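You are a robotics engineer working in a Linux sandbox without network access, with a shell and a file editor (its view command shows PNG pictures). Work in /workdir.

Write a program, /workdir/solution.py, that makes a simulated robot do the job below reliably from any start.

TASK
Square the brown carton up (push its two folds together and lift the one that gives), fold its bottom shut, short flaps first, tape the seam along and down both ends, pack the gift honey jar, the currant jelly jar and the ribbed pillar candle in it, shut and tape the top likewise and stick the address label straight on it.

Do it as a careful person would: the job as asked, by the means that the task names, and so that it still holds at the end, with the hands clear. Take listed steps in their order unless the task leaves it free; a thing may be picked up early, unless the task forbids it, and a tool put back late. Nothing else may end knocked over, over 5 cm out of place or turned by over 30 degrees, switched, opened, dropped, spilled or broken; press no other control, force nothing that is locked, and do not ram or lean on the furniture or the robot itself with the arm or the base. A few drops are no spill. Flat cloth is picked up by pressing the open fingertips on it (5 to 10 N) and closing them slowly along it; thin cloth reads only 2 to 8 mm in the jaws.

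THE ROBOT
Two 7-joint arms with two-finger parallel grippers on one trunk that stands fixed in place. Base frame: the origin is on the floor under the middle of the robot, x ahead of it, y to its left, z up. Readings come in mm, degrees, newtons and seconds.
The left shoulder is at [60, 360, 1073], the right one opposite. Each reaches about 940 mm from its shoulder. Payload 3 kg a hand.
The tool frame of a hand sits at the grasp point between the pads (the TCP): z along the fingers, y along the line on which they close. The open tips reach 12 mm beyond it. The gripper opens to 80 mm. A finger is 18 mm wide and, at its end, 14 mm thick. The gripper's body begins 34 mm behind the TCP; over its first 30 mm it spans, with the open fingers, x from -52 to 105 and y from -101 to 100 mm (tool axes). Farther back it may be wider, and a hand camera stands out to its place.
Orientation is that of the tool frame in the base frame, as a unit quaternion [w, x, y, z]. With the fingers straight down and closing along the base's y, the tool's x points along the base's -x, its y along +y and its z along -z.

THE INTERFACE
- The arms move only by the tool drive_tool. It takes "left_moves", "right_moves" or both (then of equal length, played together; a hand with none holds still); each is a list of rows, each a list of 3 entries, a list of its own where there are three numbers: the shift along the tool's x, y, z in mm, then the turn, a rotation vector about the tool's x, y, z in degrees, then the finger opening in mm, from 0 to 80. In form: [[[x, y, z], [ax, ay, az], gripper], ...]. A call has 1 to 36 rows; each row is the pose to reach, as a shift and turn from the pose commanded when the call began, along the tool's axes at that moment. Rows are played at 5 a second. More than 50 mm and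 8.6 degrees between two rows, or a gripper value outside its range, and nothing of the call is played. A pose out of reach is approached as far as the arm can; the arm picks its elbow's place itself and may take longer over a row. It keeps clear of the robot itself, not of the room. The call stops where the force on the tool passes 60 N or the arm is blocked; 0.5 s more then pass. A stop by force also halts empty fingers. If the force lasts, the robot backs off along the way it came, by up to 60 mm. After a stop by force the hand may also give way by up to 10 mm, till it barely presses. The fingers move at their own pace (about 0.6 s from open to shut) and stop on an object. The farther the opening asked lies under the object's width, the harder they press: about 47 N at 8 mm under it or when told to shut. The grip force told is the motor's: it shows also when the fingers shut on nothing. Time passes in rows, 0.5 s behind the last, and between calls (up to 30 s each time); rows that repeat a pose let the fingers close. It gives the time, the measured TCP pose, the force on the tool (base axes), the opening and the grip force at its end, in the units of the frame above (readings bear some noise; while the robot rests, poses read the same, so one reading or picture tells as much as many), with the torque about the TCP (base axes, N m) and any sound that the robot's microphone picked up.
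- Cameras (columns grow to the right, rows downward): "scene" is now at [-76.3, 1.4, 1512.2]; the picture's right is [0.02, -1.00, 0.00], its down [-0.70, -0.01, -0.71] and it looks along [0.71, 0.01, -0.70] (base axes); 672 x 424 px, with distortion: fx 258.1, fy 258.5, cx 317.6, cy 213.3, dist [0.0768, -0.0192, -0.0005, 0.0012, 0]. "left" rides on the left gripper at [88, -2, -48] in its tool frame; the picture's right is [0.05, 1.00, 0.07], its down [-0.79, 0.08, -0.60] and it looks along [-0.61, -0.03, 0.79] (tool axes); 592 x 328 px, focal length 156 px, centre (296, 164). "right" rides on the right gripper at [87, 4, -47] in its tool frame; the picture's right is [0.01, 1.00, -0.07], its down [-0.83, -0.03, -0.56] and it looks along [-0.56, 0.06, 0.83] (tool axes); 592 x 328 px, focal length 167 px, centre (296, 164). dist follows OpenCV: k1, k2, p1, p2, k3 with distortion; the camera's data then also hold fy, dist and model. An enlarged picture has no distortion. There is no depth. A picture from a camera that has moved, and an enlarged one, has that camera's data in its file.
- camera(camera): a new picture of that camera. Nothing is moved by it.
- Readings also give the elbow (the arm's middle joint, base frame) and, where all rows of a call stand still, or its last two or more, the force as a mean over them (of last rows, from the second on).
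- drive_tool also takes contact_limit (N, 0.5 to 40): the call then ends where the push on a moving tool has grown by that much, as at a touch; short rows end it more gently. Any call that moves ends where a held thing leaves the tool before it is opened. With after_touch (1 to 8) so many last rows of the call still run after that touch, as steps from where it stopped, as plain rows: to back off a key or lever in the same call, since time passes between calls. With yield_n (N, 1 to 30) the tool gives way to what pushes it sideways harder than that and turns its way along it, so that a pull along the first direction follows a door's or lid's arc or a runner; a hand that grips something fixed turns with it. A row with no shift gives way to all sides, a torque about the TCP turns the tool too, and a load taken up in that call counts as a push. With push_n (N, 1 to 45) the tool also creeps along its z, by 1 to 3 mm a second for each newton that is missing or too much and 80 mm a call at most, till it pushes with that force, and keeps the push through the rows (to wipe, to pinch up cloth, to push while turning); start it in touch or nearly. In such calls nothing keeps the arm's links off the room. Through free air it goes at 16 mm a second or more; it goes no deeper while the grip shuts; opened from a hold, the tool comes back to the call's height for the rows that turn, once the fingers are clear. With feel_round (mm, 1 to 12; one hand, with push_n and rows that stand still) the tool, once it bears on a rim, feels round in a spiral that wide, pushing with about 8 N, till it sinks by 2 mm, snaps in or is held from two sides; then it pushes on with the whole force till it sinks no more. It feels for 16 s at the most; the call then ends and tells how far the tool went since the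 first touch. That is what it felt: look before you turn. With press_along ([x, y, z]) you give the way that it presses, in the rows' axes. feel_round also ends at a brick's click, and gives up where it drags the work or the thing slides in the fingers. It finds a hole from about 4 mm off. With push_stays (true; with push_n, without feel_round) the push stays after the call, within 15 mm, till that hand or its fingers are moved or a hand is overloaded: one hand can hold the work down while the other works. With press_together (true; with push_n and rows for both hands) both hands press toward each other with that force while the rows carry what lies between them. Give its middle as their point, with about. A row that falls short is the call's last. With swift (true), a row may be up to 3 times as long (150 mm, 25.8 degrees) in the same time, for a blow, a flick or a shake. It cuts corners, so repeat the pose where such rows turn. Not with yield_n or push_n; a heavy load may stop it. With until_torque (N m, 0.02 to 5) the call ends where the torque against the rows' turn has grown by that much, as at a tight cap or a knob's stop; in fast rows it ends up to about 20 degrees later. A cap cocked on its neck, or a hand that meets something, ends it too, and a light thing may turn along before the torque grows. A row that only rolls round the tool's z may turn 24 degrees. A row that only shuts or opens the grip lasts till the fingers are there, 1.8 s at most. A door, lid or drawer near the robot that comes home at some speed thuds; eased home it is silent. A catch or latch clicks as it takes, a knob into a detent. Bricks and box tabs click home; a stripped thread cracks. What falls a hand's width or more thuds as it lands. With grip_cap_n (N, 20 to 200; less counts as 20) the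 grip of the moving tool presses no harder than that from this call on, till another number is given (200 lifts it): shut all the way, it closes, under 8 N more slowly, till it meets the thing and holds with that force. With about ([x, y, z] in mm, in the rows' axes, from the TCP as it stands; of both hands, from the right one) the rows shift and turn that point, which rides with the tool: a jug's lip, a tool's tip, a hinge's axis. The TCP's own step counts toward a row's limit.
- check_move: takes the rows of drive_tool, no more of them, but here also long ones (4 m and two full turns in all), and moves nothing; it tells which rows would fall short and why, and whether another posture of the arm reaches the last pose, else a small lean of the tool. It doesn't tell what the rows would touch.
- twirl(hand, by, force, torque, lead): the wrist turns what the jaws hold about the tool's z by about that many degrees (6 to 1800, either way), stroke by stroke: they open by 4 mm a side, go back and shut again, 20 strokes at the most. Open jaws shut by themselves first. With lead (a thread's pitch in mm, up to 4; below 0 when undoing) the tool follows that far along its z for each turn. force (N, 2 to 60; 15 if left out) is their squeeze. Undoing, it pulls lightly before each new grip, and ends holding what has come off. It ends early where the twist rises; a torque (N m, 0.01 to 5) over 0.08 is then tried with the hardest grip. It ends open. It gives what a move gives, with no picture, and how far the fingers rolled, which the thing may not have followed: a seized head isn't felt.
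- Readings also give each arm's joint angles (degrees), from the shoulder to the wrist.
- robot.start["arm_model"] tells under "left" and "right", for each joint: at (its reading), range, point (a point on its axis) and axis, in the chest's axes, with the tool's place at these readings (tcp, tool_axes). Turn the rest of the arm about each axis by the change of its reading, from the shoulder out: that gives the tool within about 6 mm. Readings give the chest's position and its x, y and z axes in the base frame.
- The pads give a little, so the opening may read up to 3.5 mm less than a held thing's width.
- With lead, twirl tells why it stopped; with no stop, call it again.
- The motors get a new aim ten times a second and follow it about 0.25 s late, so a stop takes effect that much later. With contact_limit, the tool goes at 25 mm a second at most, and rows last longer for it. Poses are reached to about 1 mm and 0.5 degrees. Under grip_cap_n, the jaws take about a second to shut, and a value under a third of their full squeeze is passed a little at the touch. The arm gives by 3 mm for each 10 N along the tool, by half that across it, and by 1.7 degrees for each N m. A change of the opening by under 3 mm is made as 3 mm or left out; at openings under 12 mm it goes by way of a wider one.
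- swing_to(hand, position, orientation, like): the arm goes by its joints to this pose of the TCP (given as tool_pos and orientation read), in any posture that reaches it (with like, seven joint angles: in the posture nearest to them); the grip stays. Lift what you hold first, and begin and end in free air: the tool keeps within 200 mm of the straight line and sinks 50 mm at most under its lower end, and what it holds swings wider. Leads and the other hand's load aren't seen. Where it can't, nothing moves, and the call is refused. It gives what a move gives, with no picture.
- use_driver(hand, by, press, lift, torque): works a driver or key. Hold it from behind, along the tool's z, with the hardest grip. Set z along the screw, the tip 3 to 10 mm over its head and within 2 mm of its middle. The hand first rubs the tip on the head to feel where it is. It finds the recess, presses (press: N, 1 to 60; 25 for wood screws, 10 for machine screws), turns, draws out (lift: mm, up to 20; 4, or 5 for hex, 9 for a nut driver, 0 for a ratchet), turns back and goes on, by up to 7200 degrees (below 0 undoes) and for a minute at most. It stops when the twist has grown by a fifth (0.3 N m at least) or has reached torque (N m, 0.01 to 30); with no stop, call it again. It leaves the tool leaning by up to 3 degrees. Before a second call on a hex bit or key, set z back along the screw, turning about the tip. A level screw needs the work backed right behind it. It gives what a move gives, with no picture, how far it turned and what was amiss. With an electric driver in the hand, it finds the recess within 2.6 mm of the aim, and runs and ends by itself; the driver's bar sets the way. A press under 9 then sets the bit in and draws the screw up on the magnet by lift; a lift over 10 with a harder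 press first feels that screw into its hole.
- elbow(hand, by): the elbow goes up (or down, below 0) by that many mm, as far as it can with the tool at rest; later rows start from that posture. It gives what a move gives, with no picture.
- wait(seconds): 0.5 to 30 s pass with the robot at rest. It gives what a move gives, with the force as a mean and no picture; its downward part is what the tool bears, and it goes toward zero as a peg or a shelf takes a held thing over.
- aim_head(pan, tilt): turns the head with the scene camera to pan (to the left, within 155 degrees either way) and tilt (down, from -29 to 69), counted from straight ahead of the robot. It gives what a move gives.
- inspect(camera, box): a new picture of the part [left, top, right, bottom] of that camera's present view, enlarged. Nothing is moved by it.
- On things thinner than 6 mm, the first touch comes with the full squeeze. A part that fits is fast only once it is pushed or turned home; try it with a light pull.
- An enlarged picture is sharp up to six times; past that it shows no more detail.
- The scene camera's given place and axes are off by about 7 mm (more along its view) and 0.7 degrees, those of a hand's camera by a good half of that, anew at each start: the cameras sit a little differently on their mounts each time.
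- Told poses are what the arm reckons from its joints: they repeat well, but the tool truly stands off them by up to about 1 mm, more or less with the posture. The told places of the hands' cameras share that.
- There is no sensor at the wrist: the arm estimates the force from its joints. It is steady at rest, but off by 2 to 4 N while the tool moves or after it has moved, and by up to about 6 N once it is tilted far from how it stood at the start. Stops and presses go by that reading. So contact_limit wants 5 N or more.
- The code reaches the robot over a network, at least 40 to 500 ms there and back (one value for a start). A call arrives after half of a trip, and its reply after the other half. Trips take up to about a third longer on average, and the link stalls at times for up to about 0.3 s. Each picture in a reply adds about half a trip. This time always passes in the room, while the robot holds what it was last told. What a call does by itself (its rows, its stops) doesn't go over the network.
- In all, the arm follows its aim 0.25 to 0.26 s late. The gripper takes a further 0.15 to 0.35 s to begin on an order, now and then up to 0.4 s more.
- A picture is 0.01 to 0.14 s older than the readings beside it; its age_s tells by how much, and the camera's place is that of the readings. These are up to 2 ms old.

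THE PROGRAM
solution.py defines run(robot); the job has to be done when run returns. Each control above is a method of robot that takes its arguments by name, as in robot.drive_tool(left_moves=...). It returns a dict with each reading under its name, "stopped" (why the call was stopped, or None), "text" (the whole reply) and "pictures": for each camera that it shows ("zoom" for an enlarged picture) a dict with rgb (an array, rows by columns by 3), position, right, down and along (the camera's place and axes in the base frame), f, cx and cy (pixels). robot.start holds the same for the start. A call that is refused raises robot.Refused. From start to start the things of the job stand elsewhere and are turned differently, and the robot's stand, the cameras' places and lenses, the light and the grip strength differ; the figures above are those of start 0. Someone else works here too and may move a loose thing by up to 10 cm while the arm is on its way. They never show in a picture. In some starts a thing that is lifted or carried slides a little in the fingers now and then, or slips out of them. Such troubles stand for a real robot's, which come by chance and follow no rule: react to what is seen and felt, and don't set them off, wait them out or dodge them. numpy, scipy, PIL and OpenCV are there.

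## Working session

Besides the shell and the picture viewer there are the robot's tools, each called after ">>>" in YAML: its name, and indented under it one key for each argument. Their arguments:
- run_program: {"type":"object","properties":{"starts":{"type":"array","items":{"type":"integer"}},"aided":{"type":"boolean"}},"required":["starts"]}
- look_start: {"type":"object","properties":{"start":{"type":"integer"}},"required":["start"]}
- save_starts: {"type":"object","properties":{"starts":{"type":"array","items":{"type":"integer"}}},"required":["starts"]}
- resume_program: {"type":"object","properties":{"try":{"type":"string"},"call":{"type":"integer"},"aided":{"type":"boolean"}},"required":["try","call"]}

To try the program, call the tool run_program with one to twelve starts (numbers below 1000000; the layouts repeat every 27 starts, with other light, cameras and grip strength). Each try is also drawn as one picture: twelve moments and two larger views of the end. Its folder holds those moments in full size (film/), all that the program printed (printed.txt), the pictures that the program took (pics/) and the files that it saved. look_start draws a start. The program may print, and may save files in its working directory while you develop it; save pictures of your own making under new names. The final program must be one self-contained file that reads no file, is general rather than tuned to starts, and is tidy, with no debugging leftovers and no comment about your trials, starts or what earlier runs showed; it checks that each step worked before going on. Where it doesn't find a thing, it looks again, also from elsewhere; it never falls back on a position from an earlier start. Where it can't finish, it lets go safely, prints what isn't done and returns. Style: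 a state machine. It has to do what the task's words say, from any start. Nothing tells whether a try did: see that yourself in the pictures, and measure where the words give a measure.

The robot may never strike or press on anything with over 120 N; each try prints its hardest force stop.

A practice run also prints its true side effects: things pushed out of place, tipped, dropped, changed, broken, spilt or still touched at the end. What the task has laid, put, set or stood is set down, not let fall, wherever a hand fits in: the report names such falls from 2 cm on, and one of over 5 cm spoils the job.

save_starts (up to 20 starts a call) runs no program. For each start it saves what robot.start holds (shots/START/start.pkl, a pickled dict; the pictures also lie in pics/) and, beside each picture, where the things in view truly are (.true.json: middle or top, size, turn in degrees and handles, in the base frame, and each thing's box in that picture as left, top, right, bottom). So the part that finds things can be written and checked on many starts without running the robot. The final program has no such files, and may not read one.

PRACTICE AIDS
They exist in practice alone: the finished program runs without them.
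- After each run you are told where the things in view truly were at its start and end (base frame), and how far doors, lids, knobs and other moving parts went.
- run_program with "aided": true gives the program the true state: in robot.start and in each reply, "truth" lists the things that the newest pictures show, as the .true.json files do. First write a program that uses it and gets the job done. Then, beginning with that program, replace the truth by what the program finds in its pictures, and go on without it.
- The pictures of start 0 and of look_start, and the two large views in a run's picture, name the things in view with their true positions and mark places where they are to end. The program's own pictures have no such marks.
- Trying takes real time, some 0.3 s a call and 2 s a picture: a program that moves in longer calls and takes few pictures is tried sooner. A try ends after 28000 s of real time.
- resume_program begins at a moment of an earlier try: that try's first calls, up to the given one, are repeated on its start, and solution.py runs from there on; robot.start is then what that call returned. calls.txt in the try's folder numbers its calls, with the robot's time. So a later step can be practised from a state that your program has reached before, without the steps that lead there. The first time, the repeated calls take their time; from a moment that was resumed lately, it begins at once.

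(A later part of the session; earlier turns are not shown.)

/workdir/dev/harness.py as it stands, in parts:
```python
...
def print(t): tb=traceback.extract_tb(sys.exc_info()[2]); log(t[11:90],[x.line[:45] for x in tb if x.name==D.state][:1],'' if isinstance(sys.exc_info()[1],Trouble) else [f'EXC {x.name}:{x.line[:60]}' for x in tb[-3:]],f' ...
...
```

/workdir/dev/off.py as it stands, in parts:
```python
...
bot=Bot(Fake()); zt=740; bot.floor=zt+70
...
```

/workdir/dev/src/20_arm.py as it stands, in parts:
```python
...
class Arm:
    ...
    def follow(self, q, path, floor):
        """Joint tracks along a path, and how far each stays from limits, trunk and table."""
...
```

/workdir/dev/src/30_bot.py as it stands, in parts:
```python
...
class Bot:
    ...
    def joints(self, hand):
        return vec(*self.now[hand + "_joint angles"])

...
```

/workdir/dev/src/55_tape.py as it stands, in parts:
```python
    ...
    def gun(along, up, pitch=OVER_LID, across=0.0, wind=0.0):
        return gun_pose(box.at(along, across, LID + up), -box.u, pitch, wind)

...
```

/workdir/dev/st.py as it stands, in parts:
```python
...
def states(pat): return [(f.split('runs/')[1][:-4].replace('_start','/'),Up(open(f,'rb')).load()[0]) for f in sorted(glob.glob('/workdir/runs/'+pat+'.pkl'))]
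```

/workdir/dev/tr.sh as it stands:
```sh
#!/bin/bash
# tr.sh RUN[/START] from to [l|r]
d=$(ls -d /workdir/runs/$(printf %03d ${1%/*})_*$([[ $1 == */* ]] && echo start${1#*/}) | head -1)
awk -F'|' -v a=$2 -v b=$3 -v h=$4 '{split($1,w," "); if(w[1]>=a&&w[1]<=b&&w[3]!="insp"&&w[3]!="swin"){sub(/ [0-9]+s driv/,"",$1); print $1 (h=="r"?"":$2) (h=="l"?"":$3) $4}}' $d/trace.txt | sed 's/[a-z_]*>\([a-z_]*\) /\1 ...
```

```bash
cd /workdir/dev; ./tr.sh 94/95 565 583 r; cat src/55_tape.py
```

```text
565 descend r* 411,-33,860 F-4,0,-7 T0.4,0.5,0.2 g22.1/32 
566 descend r* 411,-33,851 F-4,0,-6 T0.4,0.5,0.5 g22.1/31 heard: rip
567 descend r* 412,-33,842 F-6,1,-6 T0.5,0.5,0.4 g22.1/31 
568 descend r* 412,-33,833 F-4,0,-6 T0.4,0.4,0.5 g22.1/30 
569 cut r* 424,-40,870 F-3,0,-8 T0.7,0.6,0.2 g22.1/31 heard: rip
570 cut r* 442,-52,903 F-1,0,-7 T0.7,0.7,0.3 g22.1/32 
571 cut r* 462,-64,927 F-2,0,-7 T0.7,0.8,0.1 g22.1/31 
572 cut r* 480,-74,944 F-3,0,-6 T0.7,0.9,0.2 g22.1/31 
573 cut r* 492,-82,953 F-4,0,-8 T0.8,1.0,0.3 g22.4/31 heard: snap
574 cut r* 466,-66,952 F2,-4,-8 T0.5,0.2,0.3 g22.4/31 
575 tape back r* 600,-553,966 F1,-2,-5 T0.1,0.5,0 g22.1/32 
576 tape back r* 701,-711,916 F0,0,-5 T0,0.3,-0.1 g22.1/31 right hand out of reach, approached as far as the arm can: row 9 (row 9: joint 1 at its end (1 is at the shoulder); short by 27.0 mm and 1.0 degrees)
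577 1207s wait back_off r 700,-711,916 F0,-1,-5 T0,0.3,-0.1 g22.1/31 
578 put_back r* 700,-711,916 F0,0,-5 T0,0.3,0 g22.1/31 right hand out of reach, approached as far as the arm can: row 2 (row 2: joint 1 at its end (1 is at the shoulder); short by 13.0 mm and 0.0 degrees)
579 1210s wait back_off r 700,-711,916 F0,0,-5 T0,0.3,0 g22.1/31 
580 jaws r* 701,-711,916 F1,0,0 T0.1,0.2,-0.1 g38.1/0 heard: thud
581 back_off r* 701,-710,932 F0,-1,-1 T0.2,0.1,0 g38.1/0 right hand out of reach, approached as far as the arm can: row 2 (row 2: joint 1 at its end (1 is at the shoulder); short by 14.0 mm and 0.0 degrees)
582 1215s wait back_off r 701,-710,932 F0,-1,-1 T0.2,0.1,0 g38.1/0 
583 back_off r* 702,-708,947 F0,-1,-2 T0.2,0.1,-0.1 g38.1/0 right hand out of reach, approached as far as the arm can: row 2 (row 2: joint 1 at its end (1 is at the shoulder); short by 15.0 mm and 0.0 degrees)


# ---------------------------------------------------------------- the tape gun
# Its axes: x from the handle to the roller, y toward the roll, z up as it lies.

ROLLER = vec(139, -54, 0)
ROLLER_RADIUS = 12.0
GUN_GRASP = vec(-42, -18, 0)
GUN_TO_TOOL = np.diag([-1.0, 1.0, -1.0])
GUN_BALLS = np.array([[*GUN_TO_TOOL @ (vec(x, y, 0) - GUN_GRASP), radius]
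                      for x, y, radius in ((-135, -18, 22), (-95, -18, 22), (37, 8, 58), (105, -35, 35))])
GUN_HALF_THICKNESS = 28.0
GOOD_LEAN = 32.0
TAPE_DOWN = 43.0
AT_WALL = HALF_LENGTH + ROLLER_RADIUS
UP_WALL, OVER_LID, DOWN_WALL = 0.0, 6.0, 88.0


def gun_pose(roller, travel, pitch, wind=0.0, slid=0.0):
    """The right hand that holds the gun's roller at a point, its handle pitched ahead from upright.

    The wrist is rolled on by wind; slid is how far the handle has come out of the jaws.
    """
    x = -Z * cos(pitch) - travel * sin(pitch)
    y = -travel * cos(pitch) + Z * sin(pitch)
    gun = np.column_stack([x, y, np.cross(x, y)])
    return Pose(roller + gun @ (GUN_GRASP - ROLLER - X * slid), gun @ GUN_TO_TOOL @ turn(Z, wind), 0)


def brace_pose(box, kind):
    """The left hand pressing on the far long flap, clear of the gun's way."""
    point = box.at(-20, 56, LID)
    if kind == 0:
        return Pose.touching(point, axes(leaning(box.v, 28), x=box.v), (FINGER_HALF_WIDTH, 0, FINGER_END), 50)
    return pusher(point, box.v, 30, kind, 40)


def tape_script(box, grasp, fork, kind):
    """The gun is taken at grasp, run from the far end wall over the lid to the near one, and laid back.

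    In a weak grip it sags as it is lifted; pressing its side against the carton's trues it up again.
    """
    def gun(along, up, pitch=OVER_LID, across=0.0, wind=0.0):
        return gun_pose(box.at(along, across, LID + up), -box.u, pitch, wind)

    brace, lifted, beside = brace_pose(box, kind), grasp.up(150), -HALF_WIDTH - GUN_HALF_THICKNESS
    aside, drawn_in = gun(50, 60, across=-230), Pose(vec(600, -560, lifted.p[2] + 50), GUN_TO_TOOL, 0)
    return {"approach": [(fork, lifted.jaws(64)), (None, grasp.up(45).jaws(64))],
            "reach": rights([grasp.jaws(64)]),
            "lift": rights([grasp.up(40), lifted]),
            "bring": rights([drawn_in, aside, gun(40, -58, across=-220)]),
            "true up": rights([gun(40, -58, across=beside + 2)]),
            "rise": rights([gun(40, -58, across=beside - 10), gun(50, 40, across=beside - 10)]),
            "start": rights([gun(AT_WALL + 20, -TAPE_DOWN, UP_WALL, wind=30), gun(AT_WALL, 30, UP_WALL), gun(70, 12)]),
            "change": lefts([fork.up(45), fork.up(60).by(box.v * 90), brace.up(45), brace]),
            "finish": rights([gun(0, 12), *(gun(-AT_WALL - 10, 14, pitch) for pitch in (OVER_LID, 33, 60, DOWN_WALL)),
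                              gun(-AT_WALL, -TAPE_DOWN, DOWN_WALL), gun(-AT_WALL - 25, -TAPE_DOWN, 30)]),
            "back": rights([gun(-AT_WALL - 25, 60, 30), gun(-60, 70, 20, -130), aside, drawn_in, lifted]),
            "lay": rights([grasp.by(Z * 15 + grasp.R[:, 0] * 7)])}


def return_script(gun, home, lean, roll, side, way):
    """The right hand lifts a stray gun lightly by its butt, so that it dangles, and lays it down at home.

    The hand leans back from the roller by lean and sideways by roll; side picks where its camera is, and way
    how it turns. Half a turn more, made between two good leans, brings an overturned gun onto its proper side.
    """
    def hand(gun, along, up, yaw, tilt):
        point = gun.at(along, GUN_HANDLE[1], GUN_HANDLE[2] + up)
        return Pose.touching(point, tilt @ axes(-Z, x=heading(yaw)), 3 * Z, 0)

    flips = gun.corner != home.corner and lean >= GOOD_LEAN
    home = home if flips else replace(home, corner=gun.corner)
    yaw, spin = gun.yaw + 180 * side, (home.yaw - gun.yaw + 180 * flips) % 360 - 360 * way
    grasp = hand(gun, GUN_BUTT + 22, 0, yaw, turn(gun.u, roll) @ turn(gun.v, -lean))
    before = grasp.by(-grasp.R[:, 2] * 45).jaws(66)
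    midway = Pose(vec(600, -560, gun.c[2] + 480), axes(-Z, x=heading(yaw + spin / 2)), 0)
    laying = [hand(home, along, up, yaw + spin, turn(home.v, -GOOD_LEAN)) for along, up in
              [(30, 320), *((30 - 286 * cos(a), 286 * sin(a)) for a in (90, 80, 70, 60, 45)), (GUN_BUTT, 60),
               (GUN_BUTT + 7, -1)]]
    return {"approach": rights([before.up(120), before]),
            "reach": rights([grasp.jaws(66)]),
            "lift": rights([grasp.up(20), grasp.up(290)]),
            "carry": rights([grasp.up(450).toward(midway, 0.3), midway, laying[0]]),
            "lay": rights(laying[1:]),
            "leave": rights([laying[-1].by(Z * 80 - home.u * 40).jaws(40)])}


def peek_script(box, lean):
    """The right hand holds its camera beyond the far end wall."""
    peek = Pose(box.at(125, 0, LID + 32), axes(leaning(box.u, lean), x=box.u), 80)
    return {"peek": rights([peek.by(Z * 60 - box.u * 40), peek])}


class TapeRun:
    """One pass of the gun's roller up the far end wall, along the seam and down the near end wall.

    Places are those of the roller's axle: along u from the carton's middle, and up from its lid.
    """
    FAR_PUSH, LID_PUSH, NEAR_PUSH, HOLD = 6.5, 11.0, 8.5, 27.0

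    def __init__(self, bot, box):
        self.bot, self.box = bot, box
        self.slid = self.wind = self.along = 0.0
        self.sink = 2.0
        self.tare = np.zeros(3)

    def go(self, *places, across=0.0, step=10):
        """Takes the roller through places (along, up, pitch)."""
        poses = [gun_pose(self.box.at(along, across, LID + up), -self.box.u, pitch, self.wind, self.slid)
                 for along, up, pitch in places]
        self.bot.go("right", *poses, step=step, angle=5, hold=2)

    def missing(self, push, outward):
        return push - (self.bot.force("right") - self.tare) @ outward

    def feel(self, by, what):
        """Moves the roller till it touches and tells how far. The stop ends the left hand's push, so renews that."""
        start, holding = self.bot.pose("right").p, self.bot.aim["left"]
        require(self.bot.touch("right", by), f"the gun's roller does not find {what}")
        self.bot.go("left", holding, step=3, hold=2)
        self.bot.bear("left", self.HOLD)
        return norm(self.bot.pose("right").p - start)

    def land(self, along, across=0.0):
        """Feels for the lid, which tells how far the gun has slid out of the jaws."""
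        self.along = along
        self.go((along, 40, OVER_LID), across=across, step=20)
        self.tare, depth = self.bot.force("right"), 0
        for _ in range(4):
            farther = self.feel(-Z * (60 - depth), "the lid")
            depth += farther
            if farther < 1.5 or self.missing(2.5, Z) < 0:
                break
        self.slid += 40 - ROLLER_RADIUS - depth

    def climb(self):
        """The wrist's roll presses the roller on the far wall. That prises weak jaws apart, so it goes by torque."""
        bot = self.bot
        self.go((self.along, 40, OVER_LID), across=-60)
        self.go((AT_WALL + 15, 40, UP_WALL), (AT_WALL + 15, -TAPE_DOWN, UP_WALL), step=25)
        self.go((AT_WALL + 8, -TAPE_DOWN, UP_WALL))
        tare, width = bot.torque("right"), bot.gap("right")
        wanted = self.FAR_PUSH * (ROLLER[0] - GUN_GRASP[0]) / 1000
        self.wind = 2.2 * wanted
        for up in np.linspace(-TAPE_DOWN, 0, 3, endpoint=False):
            while True:
                self.go((AT_WALL, up, UP_WALL), step=6)
                missing = wanted - (tare - bot.torque("right")) @ self.box.v
                prised = bot.gap("right") > width + 1
                if missing < 0.2 or self.wind > 26:
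                    break
                require(prised or self.wind < 12, "the gun's roller does not find the far wall")
                self.wind += 7 if prised else max(1, 2 * missing)
        self.go((AT_WALL, 0, UP_WALL), step=6)
        self.wind = 0.0
        self.go((AT_WALL, 0, UP_WALL), (AT_WALL + 8, 0, UP_WALL), (AT_WALL + 5, 30, UP_WALL))

    def roll_to(self, end):
        for self.along in (self.along, *np.linspace(self.along, end, math.ceil((self.along - end) / 35) + 1)):
            self.go((self.along, ROLLER_RADIUS - self.sink, OVER_LID))
            self.sink += np.clip(0.18 * self.missing(self.LID_PUSH, Z), -3, 3)

    def descend(self):
        """The gun points at the near wall, so that the push runs along its handle."""
        self.go((-HALF_LENGTH + 2, ROLLER_RADIUS - self.sink, OVER_LID), (-AT_WALL - 4, 18, OVER_LID))
        self.go(*((-AT_WALL - 10, 14, pitch) for pitch in np.linspace(OVER_LID, DOWN_WALL, 7)[1:]),
                (-AT_WALL - 16, -16, DOWN_WALL), (-AT_WALL - 11, -16, DOWN_WALL))
        self.tare = self.bot.force("right")
        self.along = self.feel(self.box.u * 30, "the near wall") - AT_WALL - 11 + 2
        for up in (-16, *np.linspace(-16, -TAPE_DOWN, 4)):
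            self.go((self.along, up, DOWN_WALL), step=6)
            self.along += np.clip(0.25 * self.missing(self.NEAR_PUSH, -self.box.u), -2, 3)

    def cut(self):
        """Tips the handle up till the blade is heard to part the tape."""
        for pitch in (76, 64, 54, *range(46, 19, -5)):
            self.go((self.along, -TAPE_DOWN, pitch))
            if "snap" in self.bot.now["text"]:
                break
            self.along += np.clip(0.8 * self.missing(5, -self.box.u), -3, 4)
        self.go((-AT_WALL - 25, -TAPE_DOWN, pitch))
```

```bash
cd /workdir/dev; cat tr.sh; cat rp.py; cat src/20_arm.py; ls ../tries 2>/dev/null | tail -3; ls .. 
```

```text
#!/bin/bash
# tr.sh RUN[/START] from to [l|r]
d=$(ls -d /workdir/runs/$(printf %03d ${1%/*})_*$([[ $1 == */* ]] && echo start${1#*/}) | head -1)
awk -F'|' -v a=$2 -v b=$3 -v h=$4 '{split($1,w," "); if(w[1]>=a&&w[1]<=b&&w[3]!="insp"&&w[3]!="swin"){sub(/ [0-9]+s driv/,"",$1); print $1 (h=="r"?"":$2) (h=="l"?"":$3) $4}}' $d/trace.txt | sed 's/[a-z_]*>\([a-z_]*\) /\1 /' | tr -s ' '
"""replay of recorded finder calls"""
from sv import *
def mkview(P):
    v=View(dict(P,rgb=cv2.imdecode(P['rgb'],1)),np.zeros(6)); v.axes=P['axes']; v.eye=P['eye']; return v
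def unplain(x):
    if isinstance(x,tuple) and len(x) and isinstance(x[0],str): return mkview(x[1]) if x[0]=='V' else Box(*x[1:]) if x[0]=='B' else next(g for g in GOODS if g.name==x[1])
    return x
class Rec:
    def __init__(s,f):
        s.f=f; d=pickle.load(open(f,'rb')); s.name=d['name']; s.args=[unplain(x) for x in d['args']]; s.views=[mkview(v) for v in d['views']]; s.T=d['truth']; s.balls=d['balls']
        s.e=e=Eyes.__new__(Eyes); e.table=d['table']; e.arm_balls=lambda:s.balls; s.view=next((x for x in s.args if isinstance(x,View)),None) or s.views[0]; s.tag=f.split('runs/')[1].replace('_start','/').replace('see_','')[:-4]
    def __call__(s,*a):
        it=iter(s.views+s.views[-1:]*50); s.e.look=lambda *a,**k:next(it)
        try: return getattr(s.e,s.name)(*(a or s.args))
        except Trouble: return None
def recs(pat): return [Rec(f) for f in sorted(glob.glob('/workdir/runs/'+pat+'*.pkl'))]


# ---------------------------------------------------------------- arm postures

HAND_BALLS = np.array([[0, 0, -238, 52], [0, 0, -185, 50], [0, 0, -130, 48], [0, -68, -115, 26], [0, -72, -65, 32],
                       [0, -25, -65, 34], [0, 25, -65, 34], [0, 72, -65, 32], [93, 0, -66, 24],
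                       [50, 0, -90, 15], [0, 0, -15, 25]], float)
FOREARM_BALLS = np.array([[-310, 0, 60], [-235, 0, 60], [-180, 50, 50], [-125, 85, 32], [-65, 90, 34],
                          [0, 72, 60], [0, 0, 55]], float)
TRUNK_BALLS = np.array([[-40, 0, 800, 190], [-40, 0, 950, 190], [-40, 0, 1100, 190],
                        [-60, 0, 1300, 110], [-76, 0, 1480, 130]], float)
LIMB, LIMB_AND_WRIST = slice(0, 9), slice(0, 11)
AMPLE = 22


def clearance(a, b):
    """The least distance between two sets of balls (x, y, z, radius)."""
    apart = np.linalg.norm(a[..., :, None, :3] - b[..., None, :, :3], axis=-1)
    return (apart - a[..., :, None, 3] - b[..., None, :, 3]).min((-1, -2))


class Arm:
    """Kinematics of one arm, for many postures (rows of joint angles) at once."""

    def __init__(self, model, chest, chest_axes):
        to_base = np.array(chest_axes, float)
        self.at = np.array(model["at"], float)
        self.low, self.high = np.array(model["range"], float).T
        self.points = np.array(model["point"]) @ to_base + chest
        self.axes = np.array([unit(a) for a in model["axis"]]) @ to_base
        self.tcp = np.array(model["tcp"]) @ to_base + chest
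        tool = np.array(model["tool_axes"]) @ to_base
        self.tool = axes(tool[2], x=tool[0])
        self.skew = np.array([np.cross(np.eye(3), a) for a in self.axes])

    def forward(self, q):
        a = np.radians(q - self.at)[..., None, None]
        joints = np.eye(3) + np.sin(a) * self.skew + (1 - np.cos(a)) * (self.skew @ self.skew)
        R, t = np.broadcast_to(np.eye(3), (len(q), 3, 3)), np.zeros((len(q), 3))
        points, pins = [], []
        for i in range(7):
            points.append(R @ self.points[i] + t)
            pins.append(R @ self.axes[i])
            R = R @ joints[:, i]
            t = points[-1] - R @ self.points[i]
        return R @ self.tcp + t, R @ self.tool, np.stack(points, 1), np.stack(pins, 1)

    def solve(self, q, pose, rounds=3):
        """Goes to a pose by the least joint motion, as the robot's own control does."""
        for _ in range(rounds):
            p, R, points, pins = self.forward(q)
            twist = Rotation.from_matrix(pose.R @ R.transpose(0, 2, 1)).as_rotvec()
            miss = np.c_[pose.p - p, 300 * twist]
            J = np.concatenate([np.cross(pins, p[:, None] - points), 300 * pins], 2)
            normal = J.transpose(0, 2, 1) @ J + 100 * np.eye(6)
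            step = np.degrees(J @ np.linalg.solve(normal, miss[..., None]))[..., 0]
            step *= (20 / np.maximum(20, np.abs(step).max(1)))[:, None]
            q = np.clip(q + step, self.low, self.high)
        return q, np.linalg.norm(miss, axis=1)

    def postures(self, pose, near):
        """Many postures that reach a pose; the first comes from the posture near."""
        q = self.at + np.random.default_rng(0).normal(0, 1, (70, 7)) * [50, 35, 60, 25, 80, 35, 80]
        q, miss = self.solve(np.clip(np.vstack([near, q]), self.low + 5, self.high - 5), pose, 30)
        return q[miss < 1]

    def balls(self, q):
        """Balls that cover elbow, forearm and hand."""
        shape = q.shape[:-1]
        p, R, points, pins = self.forward(q.reshape(-1, 7))
        elbow, wrist = points[:, 3], points[:, 5]
        outward = pins[:, 4] * np.sign(((wrist - elbow) * pins[:, 4]).sum(1, keepdims=True))
        centres = [elbow + pins[:, 3] * aside for aside in (-50, 50)]
        centres += [wrist + outward * along + pins[:, 5] * aside for along, aside, _ in FOREARM_BALLS]
        centres += [p + R @ ball[:3] for ball in HAND_BALLS]
        radii = np.broadcast_to(np.r_[60, 60, FOREARM_BALLS[:, 2], HAND_BALLS[:, 3]], (len(p), len(centres)))
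        return np.dstack([np.stack(centres, 1), radii]).reshape(*shape, -1, 4)

    def follow(self, q, path, floor):
        """Joint tracks along a path, and how far each stays from limits, trunk and table."""
        track, margin = [q], np.full(len(q), np.inf)
        for a, b in zip(path[:1] + path, path):
            count = a.steps_to(b, 35, 9)
            for i in range(1, count + 1):
                q, miss = self.solve(q, a.toward(b, i / count))
                spare = np.minimum(np.minimum(q - self.low, self.high - q).min(1), q[:, 3] - 28)
                margin = np.minimum(margin, np.where(miss > 3, -miss, spare))
            track.append(q)
        track = np.stack(track[1:], 1)
        limb = self.balls(track)[:, :, LIMB]
        room = np.minimum(clearance(limb, TRUNK_BALLS), (limb[..., 2] - limb[..., 3]).min(2) - floor)
        return track, np.minimum(margin, room.min(1) / 2)
__pycache__
dev
log.txt
pics
runs
shots
solution.py
start0
```

```bash
cd /workdir/dev; cat harness.py; cat aid.py | head -60; ls ../runs/094_start95 | grep -v -e '^see_' -e '^st_' ; ls ../runs/094_start95 | grep '^st_' | tail -8; cat st.py; cat t8.py; grep -n swin ../runs/094_start95/trace.txt | tail -5
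```

```text
# ================= development harness =================
import pickle, base64, traceback, sys, os
np.set_printoptions(suppress=True, precision=0, linewidth=200)
_log=open('log.txt','w'); _tr=open('trace.txt','w'); import re
def log(*a):
    _log.write(' '.join(str(x) for x in a)+'\n'); _log.flush()
def print(t): tb=traceback.extract_tb(sys.exc_info()[2]); log(t[11:90],[x.line[:45] for x in tb if x.name==D.state][:1],'' if isinstance(sys.exc_info()[1],Trouble) else [f'EXC {x.name}:{x.line[:60]}' for x in tb[-3:]],f'@{D.n}')
class D: n=0; verbose=False; truth={}; state=''
def fmt(v,k=0): return ','.join(f'{x:.{k}f}' for x in v)
_call=Bot.call
def call(s,name,**k):
    o=_call(s,name,**k); D.n+=1
    st=[x for x in traceback.extract_stack() if x.name not in('_play','move','go','both','shift','call','step','run','<module>','look','g')]
    _tr.write(f"{D.n} {o.get('clock',0):.0f}s {name[:4]} "+'>'.join(x.name for x in st if x.filename==st[-1].filename)[-32:]+' '+''.join(re.findall(r'\["([a-z ]+)"\]',' '.join(x.line or '' for x in st[-3:]))[-1:])+' |'+' |'.join(f" {h[0]}{'*' if h+'_moves' in k or k.get('hand')==h else ''} {fmt(o[h+'_tool_pos'])} F{fmt(o[h+'_force'])} T{fmt(o[h+'_torque'],1)} g{o[h+'_finger_gap']:.1f}/{o[h+'_grasp_force']:.0f}" for h in HANDS if h+'_force' in o).replace('-0,','0,').replace('-0 ','0 ').replace('-0.0','0').replace('0.0','0')+' | '+' '.join(l[:200] for l in o.get('text','').split('\n') if name=='drive_tool' and not l.startswith(('left_','right_','left j','right j','clock','chest','head p')) and 'as much' not in l)+(' TOUCH' if 'as much' in (o.get('stopped') or '') else ' STOP' if o.get('stopped') else '')+'\n'); _tr.flush()
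    if 'truth' in o:
        t=o['truth']; t=t.get('things',t) if isinstance(t,dict) else t
        if name in('camera','inspect','aim_head'): D.truth={x['name']:x for x in t}
    extra=[l[:90] for l in o.get('text','').split('\n') if l.startswith(('heard','the ')) and (D.verbose or l!='heard: rip')]
    if o.get('stopped') and (D.verbose or 'as much as' not in o['stopped']): extra.append('TOUCH' if 'as much as' in o['stopped'] else 'STOP '+o['stopped'][10:85])
    if name=='drive_tool' and (D.verbose or extra):
        f=sys._getframe(1)
        if not extra and 'bear' in [x.name for x in traceback.extract_stack(limit=8)]: return o
        while f.f_code.co_name in('_play','move','go','both','shift','jaws','touch','call'): f=f.f_back
        if extra or f.f_code.co_name not in('swing','park'): log(f' [{D.n}] {f.f_code.co_name}:{f.f_lineno-getattr(f.f_code,"co_firstlineno")}',*[f"{h[0]} {fmt(o[h+'_tool_pos'])} F{fmt(o[h+'_force'])} g{o[h+'_finger_gap']:.0f}" for h in HANDS if h+'_moves' in k or D.verbose==2],*extra)
    elif extra: log(f' [{D.n}]',name,*extra)
    return o
Bot.call=call
_plan=Bot.plan
def plan(s,*a,**k):
    p=_plan(s,*a,**k)
    if p.margin<4 or D.verbose: log(f'   plan {p.choice}/{len(a[0])} margin {p.margin:.0f}')
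    return p
Bot.plan=plan
def carton(tag=''):
    T=D.truth; out=[]
    for k,t in T.items():
        if 'now' in t and (abs(t['now'])>1.5 and 'back wall' not in k and 'right wall' not in k): out.append(k[13:].replace(' bottom flap','B').replace(' top flap','T').replace(' wall','W')+f"={t['now']:.0f}")
    c=T.get('brown carton'); i=T.get('brown carton inside')
    log('   ',tag,' '.join(sorted(out)),(fmt(c['centre']),c['yaw'],c['tilt']) if c else '', (fmt(i['top']),i['yaw']) if i else '')
def peek(bot,pt=None,half=250,cam='scene'):
    o=bot.call('camera',camera=cam)
    if pt is not None:
        P=o['pictures'][cam]; q=np.array([P['right'],P['down'],P['along']])@(pt-P['position']); H,W=P['rgb'].shape[:2]
        u=P['cx']+P['f']*q[0]/q[2]; v=P['cy']+P['f']*q[1]/q[2]; w=P['f']*half/q[2]; h=w*H/W; T=D.truth
        bot.call('inspect',camera=cam,box=[int(x) for x in(max(0,u-w),max(0,v-h),min(W,u+w),min(H,v+h))]); D.truth={**D.truth,**T}
def corner_truth():
    T=D.truth; return T['brown carton left wall']['now'] if 'brown carton left wall' in T else T['brown carton right wall']['now'] if 'brown carton right wall' in T else 88
def run(robot):
    if SAVED:
        job,D.n,state=load(robot); state=START or state
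    else: job=Job(robot); state='prepare'
    try:
        while state not in('end',STOP_AT):
            save(job,state); D.verbose=VERBOSE.get(state,0); D.state=state
            log(f'={state}@{D.n}')
            state=job.step(state) if hasattr(job,'step') else getattr(job,state)()
        save(job,state); log(f'== {state} @{D.n} t={job.bot.now["clock"]:.0f}')
    except Exception:
        e=sys.exc_info(); log('EXC',repr(e[1]),[f'{x.name}:{x.lineno}' for x in traceback.extract_tb(e[2])][1:],[l for l in job.bot.now.get('text','').split('\n') if not l.startswith(('left_','right_','clock','chest','head'))]); log(job.bot.joints('left'),job.bot.joints('right'))
    peek(job.bot,getattr(job,'box',Box(vec(670,-170,850),0)).c,330); carton('end')
import io
class Pk(pickle.Pickler):
    def persistent_id(s,o):
        if o is s.robot: return 'robot'
        if isinstance(o,np.ndarray) and o.dtype==np.uint8 and o.ndim==3: return o.shape
        if isinstance(o,Good): return {CANDLE:'CANDLE',HONEY:'HONEY',JELLY:'JELLY'}[o]
        if isinstance(o,type) and globals().get(o.__name__) is o and o.__module__==Job.__module__: return o.__name__
class Up(pickle.Unpickler):
    def persistent_load(s,k): return s.robot if k=='robot' else np.zeros(k,np.uint8) if isinstance(k,tuple) else globals()[k]
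def save(job,state):
    now=job.bot.now; job.bot.now={k:v for k,v in now.items() if k not in('pictures','truth','text')}
    with open(f'st_{D.n:04d}_{state}.pkl','wb') as f:
        p=Pk(f); p.robot=job.bot.robot; p.dump((job,D.n,state))
    job.bot.now=now
def load(robot):
    all=[]
    for b in SAVED:
        u=Up(io.BytesIO(base64.b64decode(b))); u.robot=robot; all.append(u.load())
    return min(all,key=lambda j:abs(j[0].bot.now['clock']-robot.start['clock'])+sum(norm(vec(*j[0].bot.now[k])-robot.start[k]) for k in('left_tool_pos','right_tool_pos','chest position')))
def true_upright(guess,flaps,bottom):
    T=D.truth; th=corner_truth()
    if 'brown carton inside' in T: c=T['brown carton inside']; p=vec(*c['top'])
    else: c=T['brown carton']; p=min((vec(*c['centre'])+k*81.5*heading(c['yaw']+90) for k in(1,-1)),key=lambda q:norm(q-guess.c))
    p=p+heading(c['yaw'])*163*cos(th)/2; p[2]=guess.c[2]
    names=[f'brown carton {w} {"bottom" if bottom else "top"} flap' for w in(('left','right','back','front') if bottom else('left','right','front','back'))]
    return Box(p,guess.yaw+wrap(c['yaw']-guess.yaw,180),th if bottom else 180-th),vec(*[T[n]['now'] if n in T else np.nan for n in names]),T['brown carton']['tilt']
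def cmp(name,s,a,r):
    T=D.truth
    if name=='lying_carton':
        c=T['brown carton inside']; t=Box(Box(vec(*c['top']),c['yaw']).at(0,42,-83),c['yaw'],corner_truth())
        return f'{fmt(t.c[:2])},{t.yaw:.0f},{t.corner:.0f}'+(f' e {fmt(r.c-t.c)},{r.yaw-t.yaw:.0f},{r.corner-t.corner:.0f}' if r else ''),None
    if name=='upright_carton':
        a=(a[0],a[1][0]); t,f,tilt=true_upright(a[0],a[1],a[0].c[2]>s.table+100); bad=not r or norm(r[0].c-t.c)>7 or abs(r[0].yaw-t.yaw)>3 or np.nanmax(np.r_[0,abs(r[1]-f)])>12
        return f'{fmt(t.c[:2])},{t.yaw:.0f},{t.corner:.0f} [{fmt(f)}]'+(f' tilt {tilt}' if 3<abs(tilt)<177 else '')+(f' e {fmt((r[0].c-t.c)[:2])},{r[0].yaw-t.yaw:.0f},{r[0].corner-t.corner:.0f} [{fmt(np.where(np.isnan(f),r[1],r[1]-f))}]' if r else ''),bad and not 10<abs(tilt)<170 and (t,np.where(np.isnan(f),a[1],f))
    if name[:4]=='good':
        a=(0,*a)
        t=next(t for k,t in T.items() if a[1].name in k); p=vec(*t['centre'][:2],a[2][2])
        return f'{a[1].name[:3]} '+(f'e {fmt((r-p)[:2])}' if r is not None else str(t['centre'])+str(t['tilt'])),None
    t=T['address label' if name=='label' else 'red tape gun']
    return f'e {fmt((r.c-t["centre"])[:2])},{wrap(r.yaw-t["yaw"],90):.0f}',None
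_fit=fit_slabs
def fit_slabs(*a):
    r=_fit(*a); D.fit=r[1]; return r
_look=Eyes.look
def look(s,*a,**k):
    v=_look(s,*a,**k); D.views.append(v); return v
Eyes.look=look; D.views=[]; D.fit=0
def packv(v): return dict(v.picture,rgb=cv2.imencode('.png',v.picture['rgb'])[1],axes=v.axes,eye=v.eye)
def plain(x): return ('V',packv(x)) if isinstance(x,View) else ('B',x.c,x.yaw,x.corner) if isinstance(x,Box) else ('G',x.name) if isinstance(x,Good) else x
def watch(name):
    f=getattr(Eyes,name)
    def g(s,*a,**k):
        D.views=[]; r=err=sub=None; D.fit=0
        try: r=f(s,*a,**k)
        except Trouble as e: err=e
        try: txt,sub=cmp(name,s,a,r)
        except Exception as e: b=r[0] if isinstance(r,tuple) else r; txt=f'? {fmt(b.c[:2])},{b.yaw:.0f},{b.corner:.0f}' if isinstance(b,Box) else '?'; txt+=f' [{fmt(r[1])}]' if isinstance(r,tuple) else ''
        small=' e ' in ' '+txt and name!='upright_carton' and max(abs(float(x)) for x in txt.split('e ')[-1].split(',')[:4])<(9 if name=='good_near' else 5) and not (name[0:2]=='ly' and r.corner>9)
        if not small and not (name=='gun' and r): log(f'   {name[:4]} {txt}'+(f' fit {D.fit:.2f}' if D.fit else '')+(' FAIL' if err else '')+(f' BAD@{D.n}' if sub else ''))
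        pickle.dump(dict(name=name,args=[plain(x) for x in a],views=[packv(v) for v in D.views],table=s.table,balls=s.arm_balls(),truth=D.truth),open(f'see_{D.n:04d}_{name}_{a[0].name[:3] if name[:4]=="good" else ""}.pkl','wb'))
        if err: raise err
        return r
    setattr(Eyes,name,g)
for _n in('lying_carton','upright_carton','label','gun','good','good_near'): watch(_n)
_cal=Eyes.calibrate
def calibrate(s,cam,si):
    r=_cal(s,cam,si); log('   cal',cam,r,len(si),fmt(s.mounts[cam],1)); return r
Eyes.calibrate=calibrate
def watch2(name):
    f=getattr(Eyes,name)
    def g(s,*a,**k):
        D.views=[]; r=f(s,*a,**k)
        if D.state=='check_label' and r: log(f'   label on lid {fmt(turn(Z,-a[0].yaw)@(r.c-a[0].c))} turn {wrap(r.yaw-a[0].yaw,180):.1f}')
        if name!='label_near' or D.state[-5:]=='label': pickle.dump(dict(name=name,args=[plain(x) for x in a],views=[packv(v) for v in D.views],table=s.table,balls=s.arm_balls(),truth=D.truth),open(f'see_{D.n:04d}_{name}_.pkl','wb'))
        return r
    setattr(Eyes,name,g)
for _n in('is_shut','seam_is_taped','end_is_taped','label_near'): watch2(_n)
_fg=Eyes.fallen_good
def fallen_good(s,good,*a):
calls.txt
film
film.png
log.txt
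pics
printed.txt
solution.py
trace.txt
st_0432_pack.pkl
st_0451_fold_short.pkl
st_0451_pack.pkl
st_0481_fold_long.pkl
st_0504_find_gun.pkl
st_0506_fetch_gun.pkl
st_0515_tape.pkl
st_0583_end.pkl
import glob,io,pickle,sys,types,os
import off as m
class Up(pickle.Unpickler):
    def persistent_load(s,k): return None if k=='robot' else m.np.zeros(k,'uint8') if isinstance(k,tuple) else getattr(m,k)
def states(pat): return [(f.split('runs/')[1][:-4].replace('_start','/'),Up(open(f,'rb')).load()[0]) for f in sorted(glob.glob('/workdir/runs/'+pat+'.pkl'))]
from st import *
import off
from off import *
for n,j in states('08[67]*/st_*_tape'):
    off.bot=j.bot; g=j.taping["reach"][0][1]; yw=azimuth(-g.R[:,0]); gun=Box(g.p-turn(Z,yw)@vec(*GUN_GRASP[:2],28),yw)
    pj=[x for x in states(n.split('/st')[0].replace('/','_start')+'/st_*_fetch_gun') if x[0]<n][-1][1]; off.bot=pj.bot
    grasp = Pose(gun.at(*GUN_GRASP[:2], 28), turn(Z, gun.yaw) @ GUN_TO_TOOL, 0)
    sc=[tape_script(j.box, grasp, pj.bot.aim["left"], kind) for kind in (0, 1, -1)]
    k=dict(staying=["left"], loads={"right": GUN_BALLS})
    e=each(sc,**k); r=max(m({"stay": lefts([pj.bot.aim["left"]]),**return_script(Box(vec(750,-500,gun.c[2]),30,-90),gun,32,0,s,w)},staying=['left']) for s in (0,1) for w in (0,1))
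    print(n[:16],j.box.c[:2],int(j.box.yaw),gun.c[:2],int(gun.yaw),'ret',r,e,why(sc[int(np.argmax(e))],**k) if max(e)<8 else '')
482:482 1000s swin fold_long>begin>swing  | l* 550,120,1061 F3,-1,-1 T0,0.5,-0.1 g79.6/0 | r 400,-450,1300 F0,-1,0 T0.1,0.1,-0.1 g79.9/0 | 
483:483 1002s swin fold_long>begin>swing  | l 550,120,1061 F3,-1,-2 T0,0.3,-0.2 g79.6/0 | r* 631,-254,1061 F0,-2,0 T0.2,-0.1,0 g79.9/0 | 
502:502 1059s swin fold_long>park>swing  | l 592,-142,844 F-1,0,16 T0.3,0.2,-0.1 g36.4/1 | r* 400,-450,1300 F1,-2,-1 T0.2,0.3,-0.1 g0/4 | 
507:507 1064s driv fetch_gun>begin>swing left | l 592,-142,844 F-2,0,16 T0.3,0.2,0 g36.4/1 | r* 400,-450,1300 F1,-2,-1 T0.1,0.2,-0.1 g63.9/0 | 
508:508 1066s swin fetch_gun>begin>swing left | l 592,-142,844 F-2,1,16 T0.3,0.2,-0.1 g36.4/0 | r* 565,-646,1061 F0,0,0 T0.1,0.1,-0.1 g63.9/0 | 
```

```bash
cd /workdir/dev; cat off.py | head -50; cat > t17.py <<'E'
from st import *
import off
from off import *
for n,j in states('094_start95/st_*'):
    if any(k in n for k in('tape','gun','end')): print(n,j.bot.joints('right'),j.bot.now['right_tool_pos'],j.bot.now['right_elbow'])
a=j.bot.arms['right']; print(a.low,a.high)
for n,j in states('09[04]*/st_*_tape'):
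    if 'check' in n: continue
    path=[j.bot.aim['right']]+[p[1] for k in list(j.taping)[4:] for p in j.taping[k] if p[1]]
    tr,mg=j.bot.arms['right'].follow(j.bot.joints('right')[None],path,j.bot.floor)
    print(n[:16],j.gun.c[:2],int(j.gun.yaw),j.bot.joints('right'),tr[0,-2],mg)
E
python t17.py
```

```text
"""offline: the program's own planner on a fake robot"""
import glob,pickle,sys,time,itertools,warnings
exec(''.join(open(f).read() for f in sorted(glob.glob('/workdir/dev/src/*.py'))))
np.set_printoptions(suppress=True,precision=0,linewidth=200)
class Fake:
    Refused=KeyError
    def __init__(s,n=9): s.start=pickle.load(open(f'/workdir/shots/{n}/start.pkl','rb'))
bot=Bot(Fake()); zt=740; bot.floor=zt+70
SIDES=list(itertools.product((1,-1),repeat=2))
def each(scripts,**k): return [int(bot.plan([lanes(s)],**k).margin) if bot.plan([lanes(s)],**k).margin>-1e9 else -999 for s in scripts]
def m(s,**k): return int(max(-99,bot.plan([lanes(s)],**k).margin))
def why(s,**k):
    p=bot.plan([lanes(s)],**k); names=['aloft']+[f'{n}{i}' for n,part in s.items() for i in range(len(part))]; B={}; out=[f'{p.margin:.0f}']
    for h in p.paths:
        A=bot.arms[h]; tr,mg=A.follow(p.postures[h][None],p.paths[h],bot.floor); q=tr[0]; B[h]=A.balls(q)
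        sp=np.minimum(q-A.low,A.high-q); sp[:,3]=np.minimum(sp[:,3],q[:,3]-28); i,j=np.unravel_index(sp.argmin(),sp.shape)
        tk=clearance(B[h][:,LIMB],TRUNK_BALLS)/2
        out.append(f'{h} {mg[0]:.0f} (j{j+1} {sp.min():.0f} @{names[i]}; trunk {tk.min():.0f} @{names[tk.argmin()]})')
    if len(B)==2:
        L,R=B['left'],B['right']; d=np.linalg.norm(L[:,:,None,:3]-R[:,None,:,:3],axis=-1)-L[:,:,None,3]-R[:,None,:,3]; hh=d[:,11:,11:].min(); d[:,11:,11:]=999
        i,a,b=np.unravel_index(d.argmin(),d.shape); out.append(f'apart {d.min():.0f} @{names[i]} {BN[a]}/{BN[b]} hh {hh:.0f}')
    return ' | '.join(out)
BN='elb elb f310 f235 f180 plate plate wside wrist top l7 flange knob end- body body end+ cam bracket fingers'.split()
094/95/st_0198_find_gun [-15. -34.   0. 117.   0.  96. -15.] [400.1, -449.9, 1300.3] [-44.0, -331.1, 1381.1]
094/95/st_0200_fetch_gun [-15. -34.   0. 117.   0.  96. -15.] [400.1, -449.9, 1300.3] [-44.0, -331.1, 1381.1]
094/95/st_0209_tape [-21.  16.  -5. 126.  91.  90.  32.] [624.4, -403.4, 1035.2] [213.2, -426.9, 1354.1]
094/95/st_0271_find_gun [-15. -34.   0. 117.   0.  97. -15.] [400.4, -450.2, 1300.2] [-44.0, -332.0, 1381.1]
094/95/st_0273_check_tape [-15. -34.   0. 117.   0.  97. -15.] [400.4, -450.2, 1300.2] [-44.0, -332.0, 1381.1]
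094/95/st_0504_find_gun [-15. -34.   0. 118.   0.  96. -15.] [399.7, -450.0, 1299.9] [-45.3, -331.9, 1381.0]
094/95/st_0506_fetch_gun [-15. -34.   0. 118.   0.  96. -15.] [399.7, -450.0, 1299.9] [-45.3, -331.9, 1381.0]
094/95/st_0515_tape [-74.  37.  52. 127.  77.  65.  25.] [619.8, -410.7, 958.1] [184.0, -564.1, 1295.9]
094/95/st_0583_end [-164.  -80.   91.   74.   80.   91.  -54.] [701.6, -708.5, 946.7] [382.0, -352.0, 1127.7]
[-164.  -99. -164.    6. -164.  -33. -209.] [164.  99. 164. 174. 164. 179. 119.]
090/54/st_0194_t [ 798. -631.] -17 [  94.  -57. -102.  122.   51.   48.   48.] [ 127.  -56. -131.   72.  -42.   70.   14.] [16.]
090/54/st_0453_t [ 791. -627.] -18 [-75.  40.  58. 125.  76.  59.  27.] [-50.  51.  42.  76. -35.  66.  13.] [19.]
090/55/st_0222_t [ 705. -647.] -38 [ -3.  11. -19. 132.  95.  90.  33.] [  2.  33. -31. 100.  20.  53.   2.] [10.]
090/55/st_0519_t [ 703. -642.] -38 [-90.  55.  73. 132.  63.  44.  30.] [-66.  40.  49. 100. -36.  57.  35.] [15.]
090/56/st_0219_t [ 747. -641.] 8 [  7.  12. -30. 130.  97.  92.  34.] [  1.  44. -35.  83.  27.  61. -48.] [11.]
090/56/st_0466_t [ 745. -639.] 5 [-88.  48.  71. 132.  72.  49.  26.] [-62.  50.  51.  84. -41.  66.  -9.] [13.]
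090/59/st_0221_t [ 818. -625.] 28 [-20.  15.  -2. 125.  94.  88.  35.] [-21.  57.  -2.  51.   2.  72. -52.] [14.]
090/59/st_0487_t [ 814. -629.] 28 [-78.  42.  61. 126.  73.  58.  28.] [-44.  65.  47.  50. -42.  78. -38.] [18.]
090/60/st_0240_t [ 737. -745.] 4 [-18.  14.  -7. 126.  92.  91.  34.] [-25.  47. -12.  70.  10.  64. -42.] [10.]
090/60/st_0507_t [ 730. -744.] 2 [-87.  46.  67. 129.  70.  54.  28.] [-63.  55.  47.  71. -40.  69. -17.] [16.]
090/61/st_0220_t [ 715. -585.] 37 [-17.  13.  -5. 128.  94.  89.  34.] [-18.  33.  -5.  94.   4.  54. -62.] [12.]
090/61/st_0467_t [ 711. -589.] 36 [-88.  53.  72. 131.  65.  46.  30.] [-68.  50.  58.  92. -46.  65. -34.] [17.]
090/63/st_0175_t [ 791. -436.] 5 [-38.  17.  19. 126.  92.  82.  32.] [-25.  38.  21.  90. -16.  55.  -5.] [14.]
090/63/st_0443_t [ 788. -433.] 4 [-31.  28.  10. 121.  91.  84.  25.] [-15.  36.   9.  92.  -7.  53.  -8.] [19.]
090/66/st_0173_t [ 790. -656.] -51 [  7.  12. -32. 132.  96.  93.  33.] [  7.  53. -43.  73.  36.  68.  13.] [10.]
090/66/st_0434_t [ 788. -649.] -50 [-83.  42.  63. 128.  71.  58.  28.] [-49.  51.  41.  75. -33.  66.  45.] [-18.]
090/67/st_0239_t [ 736. -683.] 27 [-16.  14. -11. 128.  92.  92.  33.] [-21.  44. -11.  76.   9.  60. -61.] [8.]
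090/67/st_0524_t [ 729. -687.] 27 [-92.  51.  70. 132.  63.  50.  30.] [-64.  57.  52.  75. -45.  69. -36.] [14.]
090/71/st_0250_t [ 813. -476.] 37 [-88.  54.  79. 125.  57.  47.  44.] [-45.  60.  54.  71. -47.  72. -29.] [16.]
090/73/st_0218_t [ 811. -597.] -5 [-25.  16.   4. 125.  93.  86.  33.] [-19.  47.  -1.  72.   1.  61. -15.] [15.]
090/73/st_0459_t [ 807. -595.] -6 [-78.  43.  61. 128.  75.  56.  24.] [-48.  55.  43.  73. -37.  67.   4.] [17.]
094/83/st_0222_t [ 747. -640.] 8 [-20.  12.  -2. 128.  93.  89.  33.] [-20.  38.  -6.  84.   4.  58. -36.] [11.]
094/83/st_0468_t [ 743. -639.] 5 [-85.  49.  69. 129.  68.  51.  30.] [-62.  50.  51.  84. -41.  65. -10.] [17.]
094/85/st_0247_t [ 825. -551.] -15 [-27.  19.   8. 120.  91.  86.  35.] [-17.  45.   2.  74.  -2.  61.   2.] [15.]
094/85/st_0493_t [ 828. -551.] -18 [-48.  29.  30. 123.  88.  75.  25.] [-32.  48.  25.  73. -21.  63.  13.] [19.]
094/89/st_0291_t [ 718. -590.] -5 [-21.  15.   0. 124.  92.  88.  34.] [-17.  28.  -5. 101.   3.  51. -18.] [12.]
094/89/st_0593_t [ 712. -588.] -7 [-77.  39.  60. 127.  76.  59.  26.] [-64.  39.  50. 101. -35.  57.   7.] [18.]
094/91/st_0195_t [ 786. -496.] -15 [-14.  18.  -9. 122.  92.  92.  34.] [ -0.  36. -14.  91.  10.  54.  -2.] [11.]
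094/91/st_0464_t [ 782. -494.] -15 [-76.  38.  58. 129.  79.  60.  24.] [-48.  45.  46.  91. -36.  60.  24.] [16.]
094/92/st_0208_t [ 838. -498.] 16 [-34.  12.  15. 132.  95.  83.  30.] [-23.  51.  17.  67. -14.  64. -23.] [7.]
094/92/st_0491_t [ 834. -499.] 14 [-45.  26.  23. 128.  90.  79.  22.] [-29.  51.  24.  69. -21.  64. -18.] [14.]
094/93/st_0175_t [ 789. -654.] -51 [-75.  19.  54. 130.  84.  76.  33.] [-48.  51.  39.  74. -32.  66.  45.] [-44.]
094/95/st_0209_t [ 768. -716.] -2 [-21.  16.  -5. 126.  91.  90.  32.] [-23.  50.  -9.  67.   8.  64. -31.] [10.]
094/95/st_0515_t [ 760. -717.] -4 [-74.  37.  52. 127.  77.  65.  25.] [-56.  56.  42.  69. -36.  68.  -9.] [-7.]
094/96/st_0176_t [ 715. -551.] 26 [-17.  12.  -4. 131.  95.  88.  32.] [-16.  30.  -5. 100.   3.  50. -49.] [9.]
094/96/st_0445_t [ 710. -555.] 27 [-76.  39.  57. 128.  77.  61.  24.] [-64.  44.  53.  98. -40.  59. -24.] [17.]
094/97/st_0238_t [ 690. -664.] 6 [-16.  13.  -6. 128.  94.  89.  34.] [-19.  31. -12.  97.   8.  53. -40.] [13.]
094/97/st_0534_t [ 684. -665.] 3 [-85.  49.  70. 130.  69.  49.  28.] [-73.  44.  53.  97. -40.  60. -10.] [17.]
094/98/st_0222_t [ 814. -475.] 37 [-86.  54.  77. 123.  56.  48.  44.] [-45.  60.  54.  71. -47.  72. -29.] [17.]
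094/98/st_0530_t [ 812. -480.] 37 [-65.  41.  49. 118.  74.  66.  29.] [-42.  56.  47.  72. -40.  69. -32.] [-10.]
094/99/st_0149_t [ 782. -456.] 46 [-19.  12.  -2. 130.  94.  87.  32.] [-13.  40.   2.  84.  -2.  57. -56.] [10.]
094/99/st_0416_t [ 779. -459.] 45 [-87.  50.  70. 131.  70.  48.  26.] [-51.  55.  56.  82. -47.  68. -34.] [16.]
```

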